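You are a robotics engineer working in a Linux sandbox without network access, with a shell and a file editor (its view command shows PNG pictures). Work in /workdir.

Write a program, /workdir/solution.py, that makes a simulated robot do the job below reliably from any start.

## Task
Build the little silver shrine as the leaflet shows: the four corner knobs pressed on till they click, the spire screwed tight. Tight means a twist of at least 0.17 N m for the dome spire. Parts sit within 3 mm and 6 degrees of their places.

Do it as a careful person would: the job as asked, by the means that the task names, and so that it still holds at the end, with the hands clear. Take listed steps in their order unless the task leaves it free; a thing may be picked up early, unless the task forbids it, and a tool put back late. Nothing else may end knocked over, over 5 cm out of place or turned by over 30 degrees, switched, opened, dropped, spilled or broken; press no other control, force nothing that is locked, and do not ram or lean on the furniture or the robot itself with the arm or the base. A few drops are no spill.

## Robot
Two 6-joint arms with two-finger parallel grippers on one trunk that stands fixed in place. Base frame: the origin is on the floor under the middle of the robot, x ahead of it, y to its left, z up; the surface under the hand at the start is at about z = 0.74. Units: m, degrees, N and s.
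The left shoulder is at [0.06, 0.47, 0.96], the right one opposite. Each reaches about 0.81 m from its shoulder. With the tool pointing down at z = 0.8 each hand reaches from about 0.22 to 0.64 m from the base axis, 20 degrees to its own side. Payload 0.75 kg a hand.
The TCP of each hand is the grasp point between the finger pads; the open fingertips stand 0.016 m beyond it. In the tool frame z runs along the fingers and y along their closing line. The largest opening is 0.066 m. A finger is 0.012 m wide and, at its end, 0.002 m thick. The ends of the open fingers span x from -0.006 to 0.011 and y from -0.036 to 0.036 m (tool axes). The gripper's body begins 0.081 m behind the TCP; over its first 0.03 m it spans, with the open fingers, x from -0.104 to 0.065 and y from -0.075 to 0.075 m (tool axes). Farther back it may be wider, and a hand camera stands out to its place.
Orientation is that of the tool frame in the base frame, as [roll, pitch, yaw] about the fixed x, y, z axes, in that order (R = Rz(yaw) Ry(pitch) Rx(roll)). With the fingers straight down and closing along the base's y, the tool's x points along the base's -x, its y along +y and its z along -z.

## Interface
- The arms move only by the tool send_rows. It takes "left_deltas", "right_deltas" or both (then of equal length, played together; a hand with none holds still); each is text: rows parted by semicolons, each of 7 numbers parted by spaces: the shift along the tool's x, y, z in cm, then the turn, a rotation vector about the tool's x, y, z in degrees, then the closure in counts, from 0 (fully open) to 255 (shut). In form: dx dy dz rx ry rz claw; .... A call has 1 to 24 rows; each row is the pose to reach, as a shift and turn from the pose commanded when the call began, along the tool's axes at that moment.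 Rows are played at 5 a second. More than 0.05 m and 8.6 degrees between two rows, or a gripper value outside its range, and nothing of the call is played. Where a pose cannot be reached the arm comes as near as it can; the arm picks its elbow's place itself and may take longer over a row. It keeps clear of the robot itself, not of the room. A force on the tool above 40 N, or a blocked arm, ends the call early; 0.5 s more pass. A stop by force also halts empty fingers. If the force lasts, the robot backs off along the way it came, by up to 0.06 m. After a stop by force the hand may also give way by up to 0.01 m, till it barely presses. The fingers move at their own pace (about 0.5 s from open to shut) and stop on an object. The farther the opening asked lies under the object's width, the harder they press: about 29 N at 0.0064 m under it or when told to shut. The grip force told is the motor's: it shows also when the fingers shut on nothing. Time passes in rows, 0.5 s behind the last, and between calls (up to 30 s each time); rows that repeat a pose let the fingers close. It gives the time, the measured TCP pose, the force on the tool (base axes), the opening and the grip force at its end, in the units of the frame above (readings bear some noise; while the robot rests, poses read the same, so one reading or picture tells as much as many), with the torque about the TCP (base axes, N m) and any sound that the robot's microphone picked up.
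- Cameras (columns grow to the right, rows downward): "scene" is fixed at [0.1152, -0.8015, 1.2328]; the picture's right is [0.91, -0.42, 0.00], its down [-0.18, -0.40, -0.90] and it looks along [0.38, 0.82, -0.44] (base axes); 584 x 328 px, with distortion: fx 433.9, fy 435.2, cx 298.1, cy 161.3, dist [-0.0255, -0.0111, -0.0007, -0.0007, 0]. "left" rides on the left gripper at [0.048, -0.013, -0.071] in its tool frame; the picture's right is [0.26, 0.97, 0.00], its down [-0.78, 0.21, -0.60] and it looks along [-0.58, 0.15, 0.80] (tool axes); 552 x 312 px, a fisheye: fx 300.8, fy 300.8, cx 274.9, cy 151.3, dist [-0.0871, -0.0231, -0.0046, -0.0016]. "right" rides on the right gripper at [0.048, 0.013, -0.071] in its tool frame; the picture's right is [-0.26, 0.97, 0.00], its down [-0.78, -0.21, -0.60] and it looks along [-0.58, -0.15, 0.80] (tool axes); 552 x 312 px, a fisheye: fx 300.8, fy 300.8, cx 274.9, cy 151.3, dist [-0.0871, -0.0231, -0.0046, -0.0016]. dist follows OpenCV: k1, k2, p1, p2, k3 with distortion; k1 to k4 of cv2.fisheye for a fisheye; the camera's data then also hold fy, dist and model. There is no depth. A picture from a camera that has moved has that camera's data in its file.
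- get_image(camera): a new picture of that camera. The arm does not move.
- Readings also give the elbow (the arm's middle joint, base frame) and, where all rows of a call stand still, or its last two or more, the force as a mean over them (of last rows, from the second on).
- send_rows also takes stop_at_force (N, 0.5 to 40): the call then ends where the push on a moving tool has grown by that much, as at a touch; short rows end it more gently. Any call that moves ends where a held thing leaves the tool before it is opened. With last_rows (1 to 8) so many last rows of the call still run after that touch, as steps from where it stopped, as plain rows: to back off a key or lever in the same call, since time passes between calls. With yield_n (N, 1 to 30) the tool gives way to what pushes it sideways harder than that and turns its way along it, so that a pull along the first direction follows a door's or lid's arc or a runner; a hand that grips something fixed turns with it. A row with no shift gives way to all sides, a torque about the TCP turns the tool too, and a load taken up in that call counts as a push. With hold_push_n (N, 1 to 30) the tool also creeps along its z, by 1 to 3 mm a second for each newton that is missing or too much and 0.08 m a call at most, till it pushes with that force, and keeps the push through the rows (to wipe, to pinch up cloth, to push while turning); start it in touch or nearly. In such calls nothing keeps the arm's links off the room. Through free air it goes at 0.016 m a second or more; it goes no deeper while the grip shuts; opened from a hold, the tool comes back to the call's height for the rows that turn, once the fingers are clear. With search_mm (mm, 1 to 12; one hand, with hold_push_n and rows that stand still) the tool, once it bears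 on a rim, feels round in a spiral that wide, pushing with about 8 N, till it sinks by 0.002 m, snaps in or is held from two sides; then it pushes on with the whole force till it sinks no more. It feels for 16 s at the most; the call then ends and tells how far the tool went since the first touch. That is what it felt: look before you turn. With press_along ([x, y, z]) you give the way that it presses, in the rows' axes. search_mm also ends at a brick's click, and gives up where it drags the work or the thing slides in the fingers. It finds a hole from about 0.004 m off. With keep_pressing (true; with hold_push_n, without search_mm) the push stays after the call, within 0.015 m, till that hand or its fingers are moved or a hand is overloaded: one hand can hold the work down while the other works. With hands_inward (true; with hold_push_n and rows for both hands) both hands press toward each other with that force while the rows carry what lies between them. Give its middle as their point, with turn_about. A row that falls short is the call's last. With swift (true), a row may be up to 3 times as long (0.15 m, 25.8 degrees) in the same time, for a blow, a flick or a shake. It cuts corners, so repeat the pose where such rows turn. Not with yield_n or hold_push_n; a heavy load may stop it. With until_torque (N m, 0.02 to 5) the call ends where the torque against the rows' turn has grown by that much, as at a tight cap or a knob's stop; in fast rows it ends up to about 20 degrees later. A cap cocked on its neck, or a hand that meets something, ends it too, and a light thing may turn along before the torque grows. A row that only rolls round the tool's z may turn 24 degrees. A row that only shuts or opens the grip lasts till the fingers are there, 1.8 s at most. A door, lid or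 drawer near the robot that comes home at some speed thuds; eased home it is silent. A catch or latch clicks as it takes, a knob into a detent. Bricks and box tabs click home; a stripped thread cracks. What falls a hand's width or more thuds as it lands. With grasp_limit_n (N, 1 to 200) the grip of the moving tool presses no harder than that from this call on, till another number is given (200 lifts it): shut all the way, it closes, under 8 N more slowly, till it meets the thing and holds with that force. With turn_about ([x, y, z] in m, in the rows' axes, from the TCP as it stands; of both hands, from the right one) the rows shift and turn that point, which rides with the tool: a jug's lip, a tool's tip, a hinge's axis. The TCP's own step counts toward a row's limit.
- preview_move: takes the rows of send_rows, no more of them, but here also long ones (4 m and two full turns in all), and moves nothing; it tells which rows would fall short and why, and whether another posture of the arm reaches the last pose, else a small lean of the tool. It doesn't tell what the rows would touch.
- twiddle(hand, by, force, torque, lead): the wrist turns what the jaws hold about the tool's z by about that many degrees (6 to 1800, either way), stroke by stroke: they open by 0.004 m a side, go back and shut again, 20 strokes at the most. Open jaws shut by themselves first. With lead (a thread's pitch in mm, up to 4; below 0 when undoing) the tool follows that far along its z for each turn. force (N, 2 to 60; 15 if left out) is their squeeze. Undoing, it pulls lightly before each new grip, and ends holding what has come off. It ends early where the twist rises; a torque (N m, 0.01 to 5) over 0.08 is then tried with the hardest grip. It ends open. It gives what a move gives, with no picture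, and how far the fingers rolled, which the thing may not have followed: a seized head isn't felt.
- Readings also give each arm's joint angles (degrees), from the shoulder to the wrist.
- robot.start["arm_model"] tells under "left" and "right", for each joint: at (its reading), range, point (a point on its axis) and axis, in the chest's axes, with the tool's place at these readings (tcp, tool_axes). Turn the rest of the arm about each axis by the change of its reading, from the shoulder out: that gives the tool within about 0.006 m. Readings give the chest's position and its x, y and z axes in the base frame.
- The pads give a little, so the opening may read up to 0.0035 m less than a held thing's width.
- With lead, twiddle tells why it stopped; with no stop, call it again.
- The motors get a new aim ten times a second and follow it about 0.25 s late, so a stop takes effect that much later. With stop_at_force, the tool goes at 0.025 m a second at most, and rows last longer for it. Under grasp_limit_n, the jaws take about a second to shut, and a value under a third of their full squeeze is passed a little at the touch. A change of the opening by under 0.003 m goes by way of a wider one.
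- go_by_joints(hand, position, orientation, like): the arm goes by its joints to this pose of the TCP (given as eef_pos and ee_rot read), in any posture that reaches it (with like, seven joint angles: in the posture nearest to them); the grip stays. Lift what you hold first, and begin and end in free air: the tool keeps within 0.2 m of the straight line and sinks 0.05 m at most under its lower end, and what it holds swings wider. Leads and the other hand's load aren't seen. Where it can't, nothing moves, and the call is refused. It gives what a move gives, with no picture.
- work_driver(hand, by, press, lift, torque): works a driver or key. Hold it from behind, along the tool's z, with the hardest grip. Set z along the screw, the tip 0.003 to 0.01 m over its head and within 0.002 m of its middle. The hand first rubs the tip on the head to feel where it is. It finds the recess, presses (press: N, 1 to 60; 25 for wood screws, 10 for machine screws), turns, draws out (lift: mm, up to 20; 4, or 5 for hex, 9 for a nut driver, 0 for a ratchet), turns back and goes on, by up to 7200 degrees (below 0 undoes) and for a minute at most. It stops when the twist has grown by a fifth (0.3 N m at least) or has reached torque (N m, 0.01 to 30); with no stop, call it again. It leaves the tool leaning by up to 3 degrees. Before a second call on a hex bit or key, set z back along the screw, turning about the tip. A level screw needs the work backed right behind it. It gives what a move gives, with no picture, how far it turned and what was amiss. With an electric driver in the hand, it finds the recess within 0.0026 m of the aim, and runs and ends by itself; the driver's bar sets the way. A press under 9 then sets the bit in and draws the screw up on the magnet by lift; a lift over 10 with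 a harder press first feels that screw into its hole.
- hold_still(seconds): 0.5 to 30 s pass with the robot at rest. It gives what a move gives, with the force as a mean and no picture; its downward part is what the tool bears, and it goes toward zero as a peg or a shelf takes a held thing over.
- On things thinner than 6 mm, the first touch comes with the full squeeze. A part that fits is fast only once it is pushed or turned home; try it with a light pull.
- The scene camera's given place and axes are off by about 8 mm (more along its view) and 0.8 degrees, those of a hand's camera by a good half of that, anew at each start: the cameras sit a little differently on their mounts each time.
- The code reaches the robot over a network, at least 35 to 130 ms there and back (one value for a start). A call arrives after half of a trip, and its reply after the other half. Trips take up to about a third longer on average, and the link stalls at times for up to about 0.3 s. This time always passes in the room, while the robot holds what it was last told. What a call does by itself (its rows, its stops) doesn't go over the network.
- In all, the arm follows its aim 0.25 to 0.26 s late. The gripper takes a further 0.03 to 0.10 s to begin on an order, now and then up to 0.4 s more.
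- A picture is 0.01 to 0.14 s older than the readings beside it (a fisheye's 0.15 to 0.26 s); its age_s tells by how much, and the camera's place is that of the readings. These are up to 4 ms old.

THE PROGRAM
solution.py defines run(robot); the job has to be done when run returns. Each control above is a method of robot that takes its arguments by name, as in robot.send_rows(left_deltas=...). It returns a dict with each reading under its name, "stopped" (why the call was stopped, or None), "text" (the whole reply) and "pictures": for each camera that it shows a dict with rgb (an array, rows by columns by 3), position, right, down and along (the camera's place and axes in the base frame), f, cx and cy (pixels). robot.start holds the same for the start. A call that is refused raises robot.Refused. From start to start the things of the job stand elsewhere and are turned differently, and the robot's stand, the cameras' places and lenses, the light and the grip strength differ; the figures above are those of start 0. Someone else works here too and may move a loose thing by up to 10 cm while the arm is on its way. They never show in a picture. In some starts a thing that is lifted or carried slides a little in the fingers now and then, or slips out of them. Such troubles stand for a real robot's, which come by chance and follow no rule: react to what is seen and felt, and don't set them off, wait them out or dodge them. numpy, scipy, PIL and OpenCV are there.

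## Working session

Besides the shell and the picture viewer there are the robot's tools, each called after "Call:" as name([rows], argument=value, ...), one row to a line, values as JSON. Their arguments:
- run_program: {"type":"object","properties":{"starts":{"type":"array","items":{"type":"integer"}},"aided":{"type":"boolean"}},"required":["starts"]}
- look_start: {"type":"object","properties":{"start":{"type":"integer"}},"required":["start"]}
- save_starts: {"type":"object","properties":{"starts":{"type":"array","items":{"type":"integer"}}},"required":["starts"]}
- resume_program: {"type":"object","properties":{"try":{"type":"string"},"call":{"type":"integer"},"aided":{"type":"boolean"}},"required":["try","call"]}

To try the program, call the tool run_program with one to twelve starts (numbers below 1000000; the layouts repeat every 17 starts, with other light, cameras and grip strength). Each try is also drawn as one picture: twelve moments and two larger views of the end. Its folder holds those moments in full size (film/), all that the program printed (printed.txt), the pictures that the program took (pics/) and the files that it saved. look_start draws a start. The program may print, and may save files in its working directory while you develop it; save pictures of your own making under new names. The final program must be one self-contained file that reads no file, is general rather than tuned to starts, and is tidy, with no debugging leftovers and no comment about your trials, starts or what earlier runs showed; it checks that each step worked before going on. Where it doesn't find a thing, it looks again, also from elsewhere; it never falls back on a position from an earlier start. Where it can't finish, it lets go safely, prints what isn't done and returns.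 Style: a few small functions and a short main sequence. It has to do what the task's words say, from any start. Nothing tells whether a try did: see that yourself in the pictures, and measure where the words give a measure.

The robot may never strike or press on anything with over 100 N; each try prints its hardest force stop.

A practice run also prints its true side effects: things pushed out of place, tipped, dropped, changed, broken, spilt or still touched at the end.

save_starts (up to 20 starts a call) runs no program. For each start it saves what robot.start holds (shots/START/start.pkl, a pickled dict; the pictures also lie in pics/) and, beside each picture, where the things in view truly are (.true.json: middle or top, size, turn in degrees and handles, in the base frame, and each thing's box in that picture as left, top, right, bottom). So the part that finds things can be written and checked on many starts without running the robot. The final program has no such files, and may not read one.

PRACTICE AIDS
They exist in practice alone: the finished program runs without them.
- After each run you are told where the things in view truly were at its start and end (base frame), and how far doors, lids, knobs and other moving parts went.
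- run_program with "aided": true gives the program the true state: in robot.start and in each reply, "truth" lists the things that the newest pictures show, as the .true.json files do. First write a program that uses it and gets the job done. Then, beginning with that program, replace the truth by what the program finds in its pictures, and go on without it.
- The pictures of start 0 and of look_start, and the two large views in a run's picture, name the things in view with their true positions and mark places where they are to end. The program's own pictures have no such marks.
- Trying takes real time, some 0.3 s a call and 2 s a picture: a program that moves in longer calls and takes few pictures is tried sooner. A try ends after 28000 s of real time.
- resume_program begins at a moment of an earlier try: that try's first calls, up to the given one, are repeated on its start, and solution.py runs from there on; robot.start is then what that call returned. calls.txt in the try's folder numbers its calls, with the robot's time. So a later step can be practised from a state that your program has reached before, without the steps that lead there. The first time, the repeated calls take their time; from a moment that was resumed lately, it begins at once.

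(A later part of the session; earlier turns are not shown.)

```bash
cd /workdir && ls && wc -l src/*.py
```

```text
body.pkl
build.py
bundle.py
calls.py
cam0.py
d1.py
d2.py
d3.py
d4.py
d5.py
d6.py
d7.py
d8.py
dev.py
dev.txt
dry.py
dry_all.sh
e1.py
e2.py
e3.py
e4.py
e5.py
e6.py
e7.py
ed.py
f1.py
finger.pkl
fit0.py
hook.py
k1.py
k10.py
k11.py
k2.py
k3.py
k4.py
k5.py
k6.py
k7.py
k8.py
k9.py
kin19.pkl
kin3.pkl
kin38.pkl
kin57.pkl
kin76.pkl
kin95.pkl
lg.sh
lib.py
lib0.py
lib1.py
m_all.py
m_finger.py
m_holder.py
m_knob.py
m_pl2.py
m_plinth.py
mkres.py
mont.py
p1.py
p2.py
p3.py
p4.py
p5.py
pics
q1.py
q2.py
q3.py
q4.py
q5.py
q6.py
runs
s1.py
sh.py
shots
show.py
solution.py
src
src_ctx4
start0
t1.py
t10.py
t11.py
t12.py
t2.py
t3.py
t4.py
t5.py
t6.py
t7.py
t8.py
t9.py
tab.py
track.py
v
x_body.py
x_data.py
x_e.py
x_exp1.py
x_res.py
x_truth.py
   87 src/a_geometry.py
   81 src/b_shapes.py
  191 src/c_vision.py
  213 src/d_arm.py
   95 src/e_parts.py
   35 src/f_calibration.py
  101 src/g_bench.py
  240 src/h_planning.py
  137 src/i_recognition.py
  108 src/j_survey.py
  282 src/k_handling.py
   55 src/l_main.py
 1625 total
```

```bash
cd /workdir && cat src/a_*.py src/b_*.py src/d_*.py
```

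```text
"""Builds the little silver shrine with two arms, guided by the hand cameras."""
from collections import namedtuple
from contextlib import suppress
from math import acos, atan2, cos, hypot, sin

import cv2
import numpy as np
from scipy.optimize import least_squares
from scipy.spatial import ConvexHull, cKDTree
from scipy.spatial.transform import Rotation

MM = 1e-3
DEG = np.pi / 180
X, Y, Z = np.eye(3)
TRAY_TOP = 0.752
TABLE_TOP = 0.740


class Trouble(Exception):
    """A step did not work."""


# ---------------------------------------------------------------- geometry
# A pose is a 4 x 4 matrix. Lengths are in m, except in the parts' drawings (mm).

def turn(vector):
    pose = np.eye(4)
    pose[:3, :3] = cv2.Rodrigues(np.asarray(vector, float))[0]
    return pose


def shift(vector):
    pose = np.eye(4)
    pose[:3, 3] = vector
    return pose


def turn_of(pose):
    return Rotation.from_matrix(pose[:3, :3]).as_rotvec()


def inverse(pose):
    return np.linalg.inv(pose)


def apply(pose, points):
    return points @ pose[:3, :3].T + pose[:3, 3]


def length(vectors):
    return np.linalg.norm(vectors, axis=-1)


def unit(vectors):
    return vectors / (length(vectors)[..., None] + 1e-12)


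def nudge(pose, step):
    """The pose shifted by step[:3] and turned about its origin by step[3:]."""
    moved = turn(step[3:]) @ pose
    moved[:3, 3] = pose[:3, 3] + step[:3]
    return moved


def step_to(start, goal):
    """The step that nudges start onto goal."""
    return np.r_[goal[:3, 3] - start[:3, 3], turn_of(goal @ inverse(start))]


def pointing_down(yaw, lean=0.0, toward=0.0):
    """A tool orientation whose fingertips lean out in the compass direction toward."""
    axis = np.array([np.sin(toward), -np.cos(toward), 0])
    return turn(lean * axis) @ turn(yaw * Z) @ turn(np.pi * Y)


def righted(pose, share=0.0):
    """The pose turned about its origin till only that share of its z axis's tilt is left."""
    axis = np.cross(pose[:3, 2], np.sign(pose[2, 2]) * Z)
    return nudge(pose, np.r_[0, 0, 0, (1 - share) * np.arcsin(min(1, length(axis))) * unit(axis)])


def slack(*spreads, about=None, pose=None):
    """How far a pose may be off: three shifts (mm) and three turns (degrees), the turns about a point if one is given."""
    lever = np.eye(6)
    if about is not None:
        lever[:3, 3:] = np.cross(np.eye(3), pose[:3, 3] - about).T
    return lever @ np.diag((np.array(spreads) * np.repeat([MM, DEG], 3)) ** 2) @ lever.T

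# ------------------------------------------------------------------ shapes

def ring(radius, z, x=0, y=0, corners=24):
    angles = np.arange(corners) * 2 * np.pi / corners
    return np.c_[x + radius * np.cos(angles), y + radius * np.sin(angles), np.full(corners, z)]


def rectangle(half_x, half_y, z, x=0, y=0):
    return np.array([[-1, -1, 0], [1, -1, 0], [1, 1, 0], [-1, 1, 0]]) * [half_x, half_y, 0] + [x, y, z]


def block(half_x, half_y, low, high, x=0, y=0):
    return np.vstack([rectangle(half_x, half_y, z, x, y) for z in (low, high)])


def lathe(*profile, x=0, y=0):
    return np.vstack([ring(radius, z, x, y) for radius, z in profile])


def plate(half_thickness, *profile):
    return np.array([[side * half, face * half_thickness, z]
                     for half, z in profile for side in (-1, 1) for face in (-1, 1)])


def hull_edges(points):
    """The edges of a convex solid, each with the normals of its two faces."""
    hull = ConvexHull(points)
    normals = hull.equations[:, :3]
    for face, corners in enumerate(hull.simplices):
        for corner, other in enumerate(hull.neighbors[face]):
            if other > face and normals[face] @ normals[other] < 0.99999:
                yield *points[np.delete(corners, corner)], normals[face], normals[other]


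class Shape:
    """Convex solids, and marks on their top faces, sampled along their edges."""

    def __init__(self, colour, solids, marks=(), spacing=1.5, creases=False):
        self.colour, self.spacing, self.creases = colour, spacing, creases
        self.solids = [np.asarray(points, float) * MM for points in solids]
        self.planes = [np.unique(ConvexHull(points).equations.round(6), axis=0) for points in self.solids]
        edges = [(*edge, False) for points in self.solids for edge in hull_edges(points)]
        edges += [(a * MM, b * MM, Z, Z, True) for loop in marks for a, b in zip(loop, np.roll(loop, 1, 0))]
        samples = []
        for a, b, first, second, mark in edges:
            span = length(b - a) / (spacing * MM)
            count = max(1, round(span))
            for share in (np.arange(count) + 0.5) / count:
                sharp = mark or (creases and first @ second < 0.85)
                samples.append((a + share * (b - a), unit(b - a), first, second, sharp, span / count))
        self.points, self.along, self.first, self.second, self.sharp, self.weight = map(np.array, zip(*samples))
        self.cloud = self.points[np.unique((self.points / (3 * MM)).round(), axis=0, return_index=True)[1]]

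    def gap(self, points):
        """How far, at least, each point is from the shape; below zero, it is inside."""
        return np.min([(planes[:, :3] @ points.T + planes[:, 3:]).max(0) for planes in self.planes], 0)

    def crossing(self, eye, points):
        """Which sight lines meet the shape before their point, and which behind it."""
        before, behind = np.zeros((2, len(points)), bool)
        for planes in self.planes:
            height = points @ planes[:, :3].T + planes[:, 3] + 0.1 * MM
            slope = (eye - points) @ planes[:, :3].T + 1e-15
            reach = -height / slope
            enter = np.where(slope < 0, reach, -np.inf).max(1)
            leave = np.where(slope > 0, reach, 1).min(1)
            before |= np.maximum(enter, 0) < leave
            behind |= enter < np.minimum(leave, 0)
        return before, behind

    def edges_seen(self, eye):
        """The samples that show as edges from the eye, and which of them are outline."""
        sight = eye - self.points
        first, second = (sight * self.first).sum(1) > 0, (sight * self.second).sum(1) > 0
        index = np.flatnonzero((first != second) | (self.sharp & first))
        hidden, backed = self.crossing(eye, self.points[index])
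        outline = (first != second)[index] & ~backed
        keep = ~hidden & (outline | self.sharp[index] | self.creases)
        return index[keep], outline[keep]



# -------------------------------------------------------------------- arms

UPPER_ARM, ELBOW_OFFSET, FOREARM, HAND = 0.3059, 11.31 * DEG, 0.300, 0.1997
JOINT_RANGE = np.array([[-165, -100, 34, -165, 12, -168], [165, 68, 152, 165, 122, 168]]) * DEG
JOINT_STIFFNESS = np.array([200, 200, 200, 40, 40, 40])
SHOULDER, ROLL = np.eye(6)[[1, 5]]
USUAL_OFFSETS = 1.0 * DEG * SHOULDER
FULL_OPENING = 0.0661


class Arm:
    """One arm. Its poses are true ones: the readings put right by the joints' offsets.

    While it holds a part (load), hold is the part's pose in the tool's frame.
    """

    def __init__(self, robot, side):
        self.robot, self.side = robot, side
        self.sign = 1 if side == "right" else -1
        self.shoulder = np.add(robot.start["arm_model"][side]["point"][1], robot.start["chest position"])
        self.offsets = USUAL_OFFSETS
        self.base_error = np.zeros(3)
        self.mount = nominal_mount(self.sign)
        self.claw, self.sounds = 0, ""
        self.aim = self.load = self.hold = self.grasp = None
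        self.note(robot.start)

    def forward(self, q):
        elbow = UPPER_ARM * np.array([np.sin(q[1] + ELBOW_OFFSET), 0, np.cos(q[1] + ELBOW_OFFSET)])
        return (shift(self.shoulder) @ turn(q[0] * Z) @ shift(elbow) @ turn((q[1] + q[2]) * Y)
                @ shift(FOREARM * Z) @ turn(q[3] * Z) @ turn(q[4] * Y) @ turn(q[5] * Z) @ shift(HAND * Z))

    def backward(self, pose):
        x, y, z = (pose[:3, 3] - HAND * pose[:3, 2] - self.shoulder).tolist()
        cosine = (x * x + y * y + z * z - UPPER_ARM ** 2 - FOREARM ** 2) / (2 * UPPER_ARM * FOREARM)
        swing, bend = atan2(y, x), acos(max(-1, min(1, cosine)))
        upper = atan2(hypot(x, y), z) - atan2(FOREARM * sin(bend), UPPER_ARM + FOREARM * cos(bend))
        out, pitch = np.array([cos(swing), sin(swing), 0]), upper + bend
        rest = np.array([cos(pitch) * out - sin(pitch) * Z, [-out[1], out[0], 0], sin(pitch) * out + cos(pitch) * Z]) @ pose[:3, :3]
        return np.array([swing, upper - ELBOW_OFFSET, bend + ELBOW_OFFSET, atan2(rest[1, 2], rest[0, 2]),
                         acos(max(-1, min(1, rest[2, 2]))), atan2(rest[2, 1], -rest[2, 0])])

    def true_pose(self, q):
        return shift(self.base_error) @ self.forward(q + self.offsets)

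    def joints_for(self, pose):
        return self.backward(shift(-self.base_error) @ pose) - self.offsets

    @property
    def tool(self):
        return self.true_pose(self.q)

    def jacobian(self, q, point=0 * Z):
        """How a point of the tool moves with each joint."""
        places = np.array([apply(self.true_pose(q + 1e-4 * step), point) for step in np.eye(7, 6)])
        return (places[:6] - places[6]).T / 1e-4

    def room(self, pose):
        """How far the nearest joint is from its limit at this pose; below zero, it is out of reach."""
        q = self.joints_for(pose)
        return min((q - JOINT_RANGE[0]).min(), (JOINT_RANGE[1] - q).min())

    def within_reach(self, pose):
        """The pose drawn toward the shoulder, or from it, as far as the arm needs."""
        inward = unit((self.shoulder - pose[:3, 3]) * [1, 1, 0])
        steps = sorted(np.arange(-0.1, 0.2, 0.005), key=abs)
        return max((shift(inward * step) @ pose for step in steps), key=lambda drawn: min(self.room(drawn), 0))

    def distance(self, points):
        return length(points[..., :2] - self.shoulder[:2])

    def bearing(self, point):
        """The compass direction from the shoulder to a point."""
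        return np.arctan2(point[1] - self.shoulder[1], point[0] - self.shoulder[0])

    def viewing(self, point, orientation, distance):
        """The tool's pose from which the point shows at that distance, just above the fingertips."""
        sight = self.mount[:3, 3] + distance * unit(np.array([-0.42, -0.11 * self.sign, 0.9]))
        return shift(point) @ orientation @ shift(-sight)

    def bands(self, q):
        """How far each joint sags past its aim, and how far friction lets it rest on either side of that."""
        lever = -self.jacobian(q)[2]
        shoulder = 0.35 + 3.4 * lever[1] - 1.9 * lever[2]
        return (np.array([0, shoulder, 0.38, 2.3 * lever[3], 2.3 * lever[4], 0]) * DEG,
                np.array([0.1, 0.82 * shoulder, 0.38, 0.15, 0.2, 0.15]) * DEG)

    def note(self, reply):
        pose = shift(reply[self.side + "_eef_pos"])
        pose[:3, :3] = Rotation.from_euler("xyz", reply[self.side + "_ee_rot"], degrees=True).as_matrix()
        self.q = self.backward(pose)
        self.opening = reply[self.side + "_gripper_width"]
        self.sounds += f" {reply.get('heard') or ''}"
        if self.load:
            self.load.pose = self.tool @ self.hold
        return reply

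    def take_aim(self):
        """Gives the motors an absolute aim, as rows count from an aim that a stop leaves unknown."""
        aim = self.leaning(0)
        pose = self.forward(aim)
        angles = Rotation.from_matrix(pose[:3, :3]).as_euler("xyz", degrees=True)
        self.note(self.robot.go_by_joints(hand=self.side, position=pose[:3, 3].tolist(), orientation=angles.tolist()))
        self.aim = aim

    def send(self, aims, **options):
        """Plays motor aims as rows, and tells why the call was stopped, if it was."""
        if self.aim is None:
            self.take_aim()
        origin = inverse(self.forward(self.aim))
        steps = [origin @ self.forward(q) for q in aims]
        rows = [" ".join(f"{value:.4f}" for value in (*step[:3, 3] * 100, *turn_of(step) / DEG)) for step in steps]
        text = ";".join(f"{row} {self.claw}" for row in rows)
        reply = self.note(self.robot.send_rows(**{self.side + "_deltas": text}, **options))
        stopped = reply["stopped"] or ("out of reach" if "out of reach" in reply["text"] else None)
        self.aim = None if stopped else aims[-1]
        return stopped

    def play(self, aims):
        for first in range(0, len(aims), 24):
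            stopped = self.send(aims[first:first + 24])
            if stopped:
                raise Trouble(f"the {self.side} arm was stopped: {stopped}")

    def follow(self, path, steady=True):
        """Moves through joint angles, aiming beyond them by what sag and friction hold back.

        With steady, the shoulder and the elbow are left in the middle of their friction, where they do not creep.
        """
        if self.aim is None:
            self.take_aim()
        aims, lag = [self.aim], self.q - self.aim
        for before, q in zip([self.q] + path, path):
            way, (sag, friction) = np.sign(q - before), self.bands(q)
            needed = sag - way * friction
            short = (way * (lag - needed) > 0) | (abs(q - self.q) > 1.5 * DEG)
            lag = np.where((abs(q - before) > 0.03 * DEG) & short, needed, lag)
            step = step_to(self.forward(aims[-1]), self.forward(q - lag))
            pieces = int(max(length(step[:3]) / 0.046, length(step[3:]) / (8 * DEG))) + 1
            aims += list(np.linspace(aims[-1], q - lag, pieces + 1)[1:])
        lag[1:3] = sag[1:3]
        self.play(aims[1:] + aims[-1:] + [aims[-1], path[-1] - lag] * steady)

    def through(self, poses):
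        """Joint angles, a row apart, that lead from pose to pose."""
        path = [self.q]
        for q in map(self.joints_for, poses):
            tools = [self.forward(angles) for angles in np.linspace(path[-1], q, 9)]
            steps = np.array([step_to(a, b) for a, b in zip(tools, tools[1:])])
            count = 8 * max(length(steps[:, :3]).max() / 0.04, length(steps[:, 3:]).max() / (7.5 * DEG))
            path += list(np.linspace(path[-1], q, int(count + 0.99) + 1)[1:])
        return path[1:] or [q]

    def slide(self, *goals, pace=0.012, steady=True):
        """Goes from pose to pose on straight lines, by pace a row."""
        path = []
        for start, goal in zip((self.tool,) + goals, goals):
            step = step_to(start, goal)
            count = int(max(length(step[:3]) / pace, length(step[3:]) / (6 * DEG))) + 1
            path += [self.joints_for(nudge(start, step * k / count)) for k in range(1, count + 1)]
        self.follow(path, steady)

    def line_up(self, goal, point, tolerance):
        """Turns the wrist till the shoulder alone can lower a point of the tool onto its place at the goal."""
        def miss(change):
            tool = self.true_pose(self.q + np.r_[0, change[0], 0, change[1:]])
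            return np.r_[(apply(tool, point) - apply(goal, point)) / (0.2 * MM),
                         turn_of(tool @ inverse(goal)) / [2 * DEG, 2 * DEG, 0.4 * DEG]]

        for _ in range(8):
            change = np.r_[0, 0, 0, least_squares(miss, np.zeros(4)).x[1:]]
            effect = abs(change) * np.maximum(length(self.jacobian(self.q, point).T), 0.04)
            if effect.max() < tolerance:
                break
            self.follow([self.q + change * (effect > 0.7 * tolerance)], steady=False)

    def dip(self, height, point):
        """Lowers a point of the tool to a height by the shoulder alone, so that a touch moves no other joint."""
        drop = apply(self.tool, point)[2] - height
        if drop > 0.5 * MM:
            angles = np.linspace(0, drop / -self.jacobian(self.q, point)[2, 1], int(drop / (3 * MM)) + 2)[1:]
            self.follow([self.q + angle * SHOULDER for angle in angles], steady=False)

    def leaning(self, force, point=0 * Z):
        """The aim at which a point of the tool presses down with about this force, and no joint is driven aside."""
        sag, friction = self.bands(self.q)
        torque = -force * self.jacobian(self.q, point)[2]
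        return self.q - sag + torque / JOINT_STIFFNESS + (force > 0) * friction * SHOULDER

    def lean(self, force, point=0 * Z, rows=3):
        aim = self.leaning(force, point)
        self.play(list(np.linspace(aim if self.aim is None else self.aim, aim, rows)[1:]) + [aim])

    def stir(self, point, radius):
        """Presses a point of the tool down lightly and urges it round a circle by the wrist."""
        aim, wrist = self.leaning(3.5, point), np.linalg.pinv(self.jacobian(self.q, point)[:2, 3:5])
        circle = [wrist @ (radius * np.array([np.cos(angle), np.sin(angle)])) for angle in np.arange(11) * 40 * DEG]
        self.play([aim + np.r_[0, 0, 0, turns, 0] for turns in circle] + [aim])

    def preset(self, opening):
        """Sets the opening that the fingers take during the next move."""
        self.claw = int(np.clip(round(255 * (1 - opening / FULL_OPENING)), 0, 255))

    def set_opening(self, opening):
        if self.aim is None:
            self.take_aim()
        self.preset(opening)
        self.play([self.aim] * 3)

    def look(self):
        return Picture(self.robot.get_image(camera=self.side)["pictures"][self.side], self)
```

```bash
cd /workdir && cat src/c_*.py src/e_*.py src/f_*.py src/g_*.py
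```

```text
# ------------------------------------------------------------------ vision

def nominal_mount(sign):
    """A hand camera's pose in its tool's frame."""
    axes = np.array([[-0.2565 * sign, 0.9665, 0], [-0.7758, -0.2058 * sign, -0.5965], [-0.5765, -0.153 * sign, 0.8026]])
    pose = shift([0.048, 0.013 * sign, -0.071])
    pose[:3, :3] = Rotation.from_matrix(axes.T).as_matrix()
    return pose


# Sections of a finger in the tool's frame (mm): z, lowest x, highest x, and y from the pad's plane, inner and outer.
FINGER = np.array([[16, -1.8, 8.1, 0.1, 1.9], [-32, -19.2, 17.6, 4.9, 23], [-62, -30, 28, 5, 42]])


def finger_corners(opening, side, sections=FINGER):
    return np.array([[x * MM, side * (opening / 2 + y * MM), z * MM]
                     for z, *rest in sections for x in rest[:2] for y in rest[2:]])


def ramp(values, start, end):
    return np.clip((values - start) / (end - start), 0, 1).astype(np.float32)


def sample(image, pixels):
    flat = pixels.reshape(len(pixels), -1, 2).astype(np.float32)
    values = cv2.remap(image, flat, None, cv2.INTER_LINEAR, borderMode=cv2.BORDER_REPLICATE)
    return values.reshape(pixels.shape[:-1] + image.shape[2:])


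class Picture:
    """A hand camera's picture, with where it was taken and what its pixels are made of."""

    def __init__(self, data, arm):
        self.data, self.arm, self.q, self.opening = data, arm, arm.q, arm.opening
        self.focal = np.array([data["f"], data["fy"]])
        self.centre = np.array([data["cx"], data["cy"]])
        self.distortion = np.r_[data["dist"][::-1], 1]
        self.rgb = np.asarray(data["rgb"], np.float32)
        self.size = np.array(self.rgb.shape[1::-1])
        self.free = self.beside_fingers()
        self.made_of = self.materials()

    @property
    def pose(self):
        return self.arm.true_pose(self.q) @ self.arm.mount

    def project(self, points):
        """The pixels of points given in the camera's frame."""
        radius = length(points[..., :2]) + 1e-12
        angle = np.minimum(np.arctan2(radius, points[..., 2]), 1.25)
        scale = angle * np.polyval(self.distortion, angle ** 2) / radius
        return points[..., :2] * scale[..., None] * self.focal + self.centre

    def rays(self, pixels):
        """The sight lines of pixels, in the camera's frame."""
        plane = (pixels - self.centre) / self.focal
        angles = np.linspace(0, 1.25, 200)
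        angle = np.interp(length(plane), angles * np.polyval(self.distortion, angles ** 2), angles)[..., None]
        return np.concatenate([np.sin(angle) * unit(plane), np.cos(angle)], -1)

    def finger_pixels(self, sections):
        covered = np.zeros(self.rgb.shape[:2], np.uint8)
        for side in (-1, 1):
            for pair in zip(sections, sections[1:]):
                corners = apply(inverse(self.arm.mount), finger_corners(self.opening, side, pair))
                hull = cv2.convexHull((corners[:, :2] / corners[:, 2:].clip(0.004)).astype(np.float32))[:, 0]
                loop = np.vstack([np.linspace(a, b, 12) for a, b in zip(hull, np.roll(hull, -1, 0))])
                cv2.fillPoly(covered, [self.project(np.c_[loop, np.ones(len(loop))]).round().astype(np.int32)], 1)
        return covered

    def beside_fingers(self):
        """One where the picture shows the room, zero on the fingers and around the lens's circle."""
        free = 1 - cv2.dilate(self.finger_pixels(FINGER), np.ones((7, 7), np.uint8))
        free &= cv2.circle(np.zeros_like(free), self.centre.round().astype(int).tolist(), 268, 1, -1)
        return cv2.copyMakeBorder(free[3:-3, 3:-3], 3, 3, 3, 3, cv2.BORDER_CONSTANT).astype(np.float32)

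    def materials(self):
        """How much each pixel looks like each material, with the grey fingers as white balance."""
        smooth = cv2.GaussianBlur(self.rgb, (0, 0), 0.7)
        logs = np.log(smooth + 6)
        warm, yellow, bright = logs[..., 0] - logs[..., 1], logs[..., 1] - logs[..., 2], smooth.max(2)
        fingers = (self.finger_pixels(FINGER[:2]) > 0) & (bright < 80) & (warm > -0.1)
        if fingers.sum() > 500:
            warm, yellow = warm - np.median(warm[fingers]), yellow - np.median(yellow[fingers])
        gold = ramp(yellow, 0.36, 0.62) * ramp(warm, -0.16, -0.04)
        tint = warm + 0.5 * yellow
        grey = np.maximum(ramp(tint, -0.19, -0.11) * ramp(tint, 0.24, 0.14), ramp(smooth.min(2), 205, 230))
        return {"gold": np.maximum(gold, ramp(warm, 0.42, 0.6)), "silver": grey * ramp(bright, 35, 60),
                "wood": ramp(tint, 0.05, 0.2) * (1 - gold), "felt": ramp(warm, -0.2, -0.3), "dark": ramp(bright, 95, 60)}


class Trace:
    """The edges that a shape at a pose should show in a picture."""

    def __init__(self, picture, camera, shape, pose, screens=(), masked=True):
        self.picture, self.shape, self.view = picture, shape, inverse(camera)
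        index, self.outline = shape.edges_seen(apply(inverse(pose), camera[:3, 3]))
        self.points = apply(pose, shape.points[index])
        self.pixels = self.project(self.points)
        along = self.project(self.points + 0.1 * MM * shape.along[index] @ pose[:3, :3].T) - self.pixels
        outward = self.project(self.points + 0.1 * MM * (shape.first + shape.second)[index] @ pose[:3, :3].T)
        self.normals = unit(along[:, ::-1] * [1, -1])
        self.normals *= np.where(((outward - self.pixels) * self.normals).sum(1) < 0, -1, 1)[:, None]
        self.weight = np.minimum(length(along) * 10 * shape.spacing * shape.weight[index] / 3, 1)
        self.whole = self.weight.sum() + 1e-9
        if len(index):
            inside = ((self.pixels > 3) & (self.pixels < picture.size - 4)).all(1)
            self.weight *= inside * (sample(picture.free, self.pixels) if masked else 1)
        for screen, place in screens:
            self.weight *= ~screen.crossing(apply(inverse(place), camera[:3, 3]), apply(inverse(place), self.points))[0]
        keep = self.weight > 0
        self.points, self.pixels, self.normals, self.outline, self.weight = (
            values[keep] for values in (self.points, self.pixels, self.normals, self.outline, self.weight))

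    def project(self, points):
        return self.picture.project(apply(self.view, points))

    def matches(self, spread):
        """How far out along each normal the picture has the edge (pixels), and how clear it is."""
        steps = np.arange(-np.ceil(2.5 * spread) - 3, np.ceil(2.5 * spread) + 3.1, 0.5)
        line = self.pixels[:, None] + steps[:, None] * self.normals[:, None]
        across = self.normals[:, None, ::-1] * [1, -1]
        colours = sum(sample(self.picture.rgb, line + side * across) for side in (-1, 0, 1)) / 3
        material = sample(self.picture.made_of[self.shape.colour], line)
        slope = length(colours[:, 6:-4] - colours[:, 4:-6])
        inner, outer = material[:, :-10], material[:, 10:]
        fitting = np.where(self.outline[:, None], (0.15 + inner) * (1.3 - outer) / 1.5, 0.5)
        fitting *= np.where(self.outline[:, None] & (self.shape.colour == "gold"), inner > outer + 0.2, 1)
        clearness = (slope ** 2 / (slope ** 2 + 10 ** 2) * fitting)[:, 1:-1]
        peak = (slope[:, 1:-1] >= slope[:, :-2]) & (slope[:, 1:-1] > slope[:, 2:])
        score = peak * clearness * slope[:, 1:-1] ** 0.3 * np.exp(-0.5 * (steps[6:-6] / spread) ** 2)
        rows, best = np.arange(len(score)), score.argmax(1)
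        before, top, after = (slope[rows, best + k] for k in range(3))
        offset = steps[6 + best] + 0.25 * (before - after) / np.minimum(before - 2 * top + after, -1e-6)
        return offset, np.minimum(2 * clearness[rows, best], 1) * (score[rows, best] > 0)

    def best_shift(self, reach):
        """The sideways step (pixels) at which the outline best parts the material from the rest."""
        every = np.flatnonzero(self.outline)[::1 + self.outline.sum() // 120]
        if len(every) < 4:
            return np.zeros(2), 0
        steps = np.linspace(-reach, reach, 2 * min(int(reach / 1.5) + 1, 16) + 1)
        shifts = np.stack(np.meshgrid(steps, steps), -1).reshape(-1, 2)
        gap = max(2, steps[1] - steps[0])
        material = cv2.GaussianBlur(self.picture.made_of[self.shape.colour], (0, 0), gap / 2)
        places = self.pixels[every] + shifts[:, None]
        contrast = sample(material, places - gap * self.normals[every]) - sample(material, places + gap * self.normals[every])
        scores = (contrast * sample(self.picture.free, places)) @ self.weight[every] / self.weight[every].sum()
        best = np.argmax(scores - 0.05 * (length(shifts) / reach) ** 2)
        return shifts[best], scores[best]

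    def jacobian(self, origin):
        """How the edges move along their normals as the shape is nudged."""
        motions = [step[:3] + np.cross(step[3:], self.points - origin) for step in np.eye(6)]
        return np.stack([((self.project(self.points + 1e-5 * motion) - self.pixels) * self.normals).sum(1) / 1e-5
                         for motion in motions], 1)


class Fit:
    """A pose that lays a shape's edges on a picture's.

    covariance tells how far the pose may be from the guess; reach is how many pixels aside the shape
    is sought first. score is the share of edges found, seen the share in view.
    """

    def __init__(self, picture, shape, guess, covariance, reach=0, camera=None, spreads=(4, 3, 2, 1.3, 1.1), **options):
        camera = picture.pose if camera is None else camera
        prior = np.linalg.inv(covariance)
        self.pose, self.score, self.seen, self.information = guess, 0, 0, prior
        for count, spread in enumerate(((reach,) if reach else ()) + tuple(spreads)):
            trace = Trace(picture, camera, shape, self.pose, **options)
            if len(trace.points) < 6:
                self.score = self.seen = 0
                return
            if reach and count == 0:
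                offset, clearness, spread = trace.normals @ trace.best_shift(reach)[0], 1, 3
            else:
                offset, clearness = trace.matches(spread)
            jacobian, pull = trace.jacobian(self.pose[:3, 3]), prior @ step_to(self.pose, guess)
            step = np.zeros(6)
            for again in range(4):
                miss = offset - jacobian @ step
                outlier = (miss / (0.6 * spread)) ** 2 * (again > 0)
                weighted = jacobian.T * (trace.weight * clearness / (1 + outlier) ** 2 / spread ** 2)
                self.information = weighted @ jacobian + prior
                step = np.linalg.solve(self.information, weighted @ offset + pull)
            self.pose = nudge(self.pose, step)
        self.score = trace.weight @ (clearness * (abs(miss) < 0.9)) / trace.weight.sum()
        self.seen = trace.weight.sum() / trace.whole



# ------------------------------------------------------------------- parts
# Each part's frame stands on the middle of its foot. The plinth's steps are at its -y side.

class Kind:
    """A kind of part (mm and degrees).

    places: where it goes on the plinth (x, y, z, yaw), and depth: how far it goes in or over there.
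    waist: the height of its bulk. grip: the pads' height on it and its width there.
    lean: how far the hand may lean while fitting it. lying: the tilt at which it lies when tipped over.
    """

    def __init__(self, name, shape, places=(), depth=0, waist=0, grip=(0, 0), lean=31, lying=0, round=True, holder=None):
        self.name, self.shape, self.round, self.holder = name, shape, round, holder
        self.places = [shift(np.array(place[:3]) * MM) @ turn(place[3] * DEG * Z) for place in places]
        self.depth, self.waist, self.grip_height, self.width = np.array([depth, waist, *grip]) * MM
        self.lean, self.lying = lean * DEG, lying * DEG
        self.low, self.high = shape.points.min(0), shape.points.max(0)
        self.flat = self.high[1] < 3 * MM
        self.showing = shape.solids[1:] if holder else shape.solids


def slot_holder(half):
    marks = [rectangle(half + 0.8, 2.45, 13), rectangle(half + 7, 8.5, 13)]
    return Kind("slot holder", Shape("wood", [block(half + 7, 8.5, 0, 13)], marks), round=False)


CORNERS = [(x, y) for y in (37, -37) for x in (-47, 47)]
RING_HOLDER = Kind("ring holder", Shape("wood", [lathe((13, 0), (13, 13))], [ring(6, 13), ring(13, 13)]))

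PLINTH = Kind("plinth", Shape(
    "silver",
    [block(70, 60, 0, 7), block(60, 50, 7, 21), block(66, 56, 21, 24.5), block(21.9, 14, 0, 9.3, y=-64),
     block(21.9, 8.4, 9.3, 17.5, y=-58.4), lathe((2.85, 24.5), (2.85, 33.8), y=-4), block(23.3, 5, 24.5, 38, y=40)]
    + [block(5.1, 16.3, 24.5, 38, x=x) for x in (-50, 50)]
    + [lathe((10.3, 24.5), (10.3, 38), x=x, y=y) for x, y in CORNERS],
    [rectangle(20.8, 2.45, 38, y=40)] + [rectangle(2.45, 13.8, 38, x=x) for x in (-50, 50)]
    + [ring(6, 38, x, y) for x, y in CORNERS], spacing=2.5, creases=True),
    [(0, 0, 0, 0)], waist=15, round=False)

CENTRE_PIN = Kind("centre pin", Shape("silver", [lathe((2.85, 0), (2.85, 9.3))]), [(0, -4, 24.5, 0)], grip=(8.5, 5.7))

SEAT = Kind("lotus seat", Shape(
    "gold", [lathe((20.6, 0), (20.6, 3.5), (17.5, 6)), lathe((17.5, 6), (21.2, 15), (21.2, 17.9), (17.4, 19.2))],
    [ring(17.4, 19.2)], spacing=2),
    [(0, -4, 24.5, 0)], depth=9.3, waist=10, grip=(12, 41.5), lean=43)

PANEL = Kind("arched panel", Shape(
    "gold", [plate(1.8, (20, 0), (20, 13)), plate(1.8, (29, 13), (29, 53.7), (22.3, 71.7), (0, 87))], spacing=2),
    [(0, 40, 25, 0)], depth=13, waist=35, grip=(52, 3.6), lean=54, round=False, holder=slot_holder(20))

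RAILING = Kind("side railing", Shape(
    "gold", [plate(1.7, (13, 0), (13, 13)), plate(1.7, (22, 13), (22, 36), (0, 45.3))]),
    [(x, 0, 25, 90) for x in (-50, 50)], depth=13, waist=25, grip=(27, 3.4), lean=54, round=False, holder=slot_holder(13))

PILLAR = Kind("pillar", Shape(
    "silver", [lathe((5.1, 0), (5.1, 13)), lathe((9.7, 13), (9.7, 15.1), (7.4, 17.1)), lathe((7.4, 15), (7.4, 90.4)),
               lathe((7.4, 90.4), (9.9, 94.5), (9.9, 99)), lathe((3, 99), (3, 111.2), (1.2, 114.1))], [ring(9.9, 99)]),
    [(x, y, 25, 0) for x, y in CORNERS], depth=13, waist=60, grip=(76, 15.5), holder=RING_HOLDER)

ROOF = Kind("roof", Shape(
    "silver", [block(66.4, 56.3, 0, 4.6), lathe((25.3, 4.6), (25.3, 20)), lathe((2.9, 20), (2.9, 69))],
    [ring(4.1, 4.6, x, y) for x, y in CORNERS] + [ring(25.3, 20)], spacing=2.5),
    [(0, 0, 124, 0)], depth=15, waist=4, grip=(14.5, 51), round=False)

KNOB = Kind("corner knob", Shape(
    "gold", [lathe((8.1, 0), (8.1, 11.2), (4.7, 15.1)), lathe((4.7, 15.1), (6.2, 18.5), (1.1, 27))], spacing=1),
    [(x, y, 129, 0) for x, y in CORNERS], depth=10, waist=9, grip=(10, 16), lean=24, lying=86)

DOME = Kind("dome", Shape(
    "silver", [lathe((24.5, 0), (28.7, 6.3), (28.4, 17.7), (21.6, 27), (11.8, 35)), lathe((11.8, 35), (11.3, 38.1))],
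    [ring(11.3, 38.1), ring(3.6, 38.1)], spacing=2),
    [(0, 0, 144, 0)], depth=49, waist=14, grip=(11, 57))

SPIRE = Kind("spire", Shape(
    "gold", [lathe((12.8, 0), (12.8, 12.9), (6.6, 14.9)), lathe((6.6, 14.9), (10.9, 24.5), (1, 50.1))]),
    [(0, 0, 186, 0)], depth=7, waist=14, grip=(10, 25), lying=98)

LEAFLET = [SEAT, PANEL, RAILING, PILLAR, ROOF, KNOB, DOME, SPIRE]
LARGEST_FIRST = [PLINTH, ROOF, PILLAR, DOME, PANEL, SEAT, RAILING, SPIRE, KNOB]


class Part:
    """One part where it is believed to be. Once it is built in, place is its pose on the plinth."""

    def __init__(self, kind, pose, place=None):
        self.kind, self.pose, self.place = kind, pose, place

    @property
    def at(self):
        return self.pose[:3, 3]

    def cloud(self):
        return apply(self.pose, self.kind.shape.cloud)


# ------------------------------------------------------------- calibration

def find_mount(arm, pictures):
    """Finds the camera's place on the hand from the outline of the open fingers."""
    fingers = Shape("dark", [finger_corners(FULL_OPENING, side, FINGER[:2]) / MM for side in (-1, 1)], spacing=1)
    fingers.weight[fingers.points[:, 2] < -0.030] = 0
    mean = Picture(dict(pictures[0].data, rgb=np.mean([picture.rgb for picture in pictures], 0)), arm)
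    mean.free[:] = 1
    nominal = nominal_mount(arm.sign)
    fits = [Fit(mean, fingers, shift(depth * MM * nominal[:3, 2]), slack(6, 6, 6, 0.4, 0.4, 0.4), reach=30,
                camera=nominal, spreads=(6, 4, 3, 2, 1.5, 1.2), masked=False) for depth in (-6, 0, 6)]
    arm.mount = inverse(max(fits, key=lambda fit: fit.score).pose) @ nominal


def find_offsets(arms, sightings, guess):
    """Finds the joints' offsets, and the plinth's pose, from sightings of it: pictures, each with a fit."""
    seen = [(picture, inverse(picture.pose) @ fit.pose) for picture, fit in sightings]
    scale = np.r_[50 * MM, 50 * MM, MM, 0.3 * DEG, 0.3 * DEG, 0.3,
                  np.tile([0.7 * DEG] * 3 + [2 * DEG] * 3 + [2 * MM, 2 * MM, 5 * MM], len(arms))]
    noise = np.array([MM, MM, 1.5 * MM, 0.6 * DEG, 0.6 * DEG, 0.4 * DEG])

    def adopt(scaled):
        for arm, values in zip(arms, (scaled * scale)[6:].reshape(-1, 9)):
            arm.offsets, arm.base_error = USUAL_OFFSETS + values[:6], values[6:]
        return nudge(guess, (scaled * scale)[:6])

    def misses(scaled):
        plinth = adopt(scaled)
        errors = [step_to(inverse(picture.pose) @ plinth, pose) / noise / max(1, length(pose[:3, 3]) / 0.22) ** 2
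                  for picture, pose in seen]
        return np.r_[np.ravel(errors), scaled]

    return adopt(least_squares(misses, np.zeros(len(scale)), loss="soft_l1", max_nfev=25).x)


# ------------------------------------------------------------------- bench

HAND_BODY = Shape("dark", [block(30, 75, -115, -81), block(52, 26, -150, -100, x=-52), block(15, 28, -100, -62, x=51),
                           block(38, 38, -235, -115)], spacing=40)
HAND_FINGER = Shape("dark", [finger_corners(0, 1, pair) / MM for pair in (FINGER[:2], FINGER[1:])]
                    + [block(30, 19, -81, -62, y=24)], spacing=40)
HAND_CORNERS, FINGER_CORNERS = np.vstack(HAND_BODY.solids), np.vstack(HAND_FINGER.solids)
EASEL_SLOPE, BOARD_RIM = 0.5, 0.012
ROBOT_EDGE, ROBOT_MARGIN = np.array([0.15, 0.83]), 0.03


class Bench:
    """What is known of the work place: the arms, the parts, their holders, the board and the easel behind it."""

    def __init__(self, robot):
        self.arms = [Arm(robot, "right"), Arm(robot, "left")]
        self.unparked = list(self.arms)
        self.parts, self.holders = [], []
        self.surveys, self.tight = -1, False
        self.board = np.array([[0.2, -0.6], [0.7, 0.3]])
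        self.easel = np.array([0, 0.6])

    @property
    def plinth(self):
        return self.built(PLINTH)[0]

    @property
    def top(self):
        """The part of the shrine that the next ones are fitted to."""
        return (self.built(ROOF) + [self.plinth])[0]

    @property
    def builder(self):
        return min(self.arms, key=lambda arm: arm.distance(self.plinth.at))

    def other_arm(self, arm):
        return self.arms[1 - self.arms.index(arm)]

    def built(self, kind=None):
        return [part for part in self.parts if part.place is not None and kind in (None, part.kind)]

    def loose(self, kind=None):
        return [part for part in self.parts if part.place is None and kind in (None, part.kind)]

    def open_places(self, kind):
        """The places that still wait for a part of this kind, the farthest first."""
        places = [place for place in kind.places if all(length(part.place[:3, 3] - place[:3, 3]) > 0.01
                                                        for part in self.built(kind))]
        return sorted(places, key=lambda place: -self.builder.distance((self.plinth.pose @ place)[:3, 3]))

    def clicked(self):
        """How many knobs have been heard to snap on, and not to pop off again."""
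        return sum(arm.sounds.count("snap") - arm.sounds.count("pop") for arm in self.arms)

    def update(self, part, pose):
        """Takes a new pose for a part; the parts of the shrine move as one."""
        part.pose = pose
        for other in self.built() if part.place is not None else ():
            other.pose = pose @ inverse(part.place) @ other.place

    def on_board(self, points, margin=0.0):
        return ((points[..., :2] > self.board[0] - margin) & (points[..., :2] < self.board[1] + margin)).all(-1)

    def ground(self, points, margin=0.0):
        return np.where(self.on_board(points, margin), TRAY_TOP, TABLE_TOP)

    def dropped(self, kind, pose):
        """The pose at the height at which the part rests."""
        cloud = apply(pose, kind.shape.cloud)
        return shift((self.ground(cloud, -2 * MM) - cloud[:, 2]).max() * Z) @ pose

    def obstacles(self, parts):
        (x0, y0), (x1, y1) = self.board
        corners = np.array([[x0, y0, TRAY_TOP], [x1, y0, TRAY_TOP], [x1, y1, TRAY_TOP], [x0, y1, TRAY_TOP]])
        rim = [np.linspace(a, b, 150) for a, b in zip(corners, np.roll(corners, 1, 0))]
        return np.vstack(rim + [part.cloud() for part in parts + self.holders])

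    def others(self, part):
        return self.obstacles([other for other in self.parts if other is not part])

    def screens(self, part):
        """The parts that may hide some of this one."""
        return [(other.kind.shape, other.pose) for other in self.parts + self.holders
                if other is not part and length((other.at - part.at)[:2]) < 0.14]

    def gaps(self, tool, opening, points, level=0.0):
        """How far the hand keeps from the points, the easel and the robot, and how far above the ground it stays."""
        finger = FINGER_CORNERS + opening / 2 * Y
        corners = apply(tool, np.vstack([finger, finger * [1, -1, 1], HAND_CORNERS]))
        local = apply(inverse(tool), points[points[:, 2] > corners[:, 2].min() - 0.025])
        folded = np.c_[local[:, 0], abs(local[:, 1]) - opening / 2, local[:, 2]]
        body, fingers = local[local[:, 2] < -0.035], folded[(abs(local[:, 0]) < 0.055) & (folded[:, 1] < 0.07)]
        easel = np.polyval(self.easel, corners[:, 1]) + EASEL_SLOPE * (corners[:, 2] - TRAY_TOP) - corners[:, 0]
        robot = length(np.maximum(corners[:, [0, 2]] - ROBOT_EDGE, 0)) - ROBOT_MARGIN
        floor = np.maximum(self.ground(corners, 3 * MM), level)
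        aside = (corners[:, 1] < self.board[0, 1] - 0.02) | (corners[:, 1] > self.board[1, 1] + 0.02)
        unknown = aside & (corners[:, 0] > 0.44) & (length(corners[:, :2] - tool[:2, 3]) > 0.07)
        return (np.r_[HAND_BODY.gap(body), HAND_FINGER.gap(fingers), easel - 0.005, robot],
                (corners[:, 2] - np.where(unknown, TABLE_TOP + 0.09, floor)).min())
```

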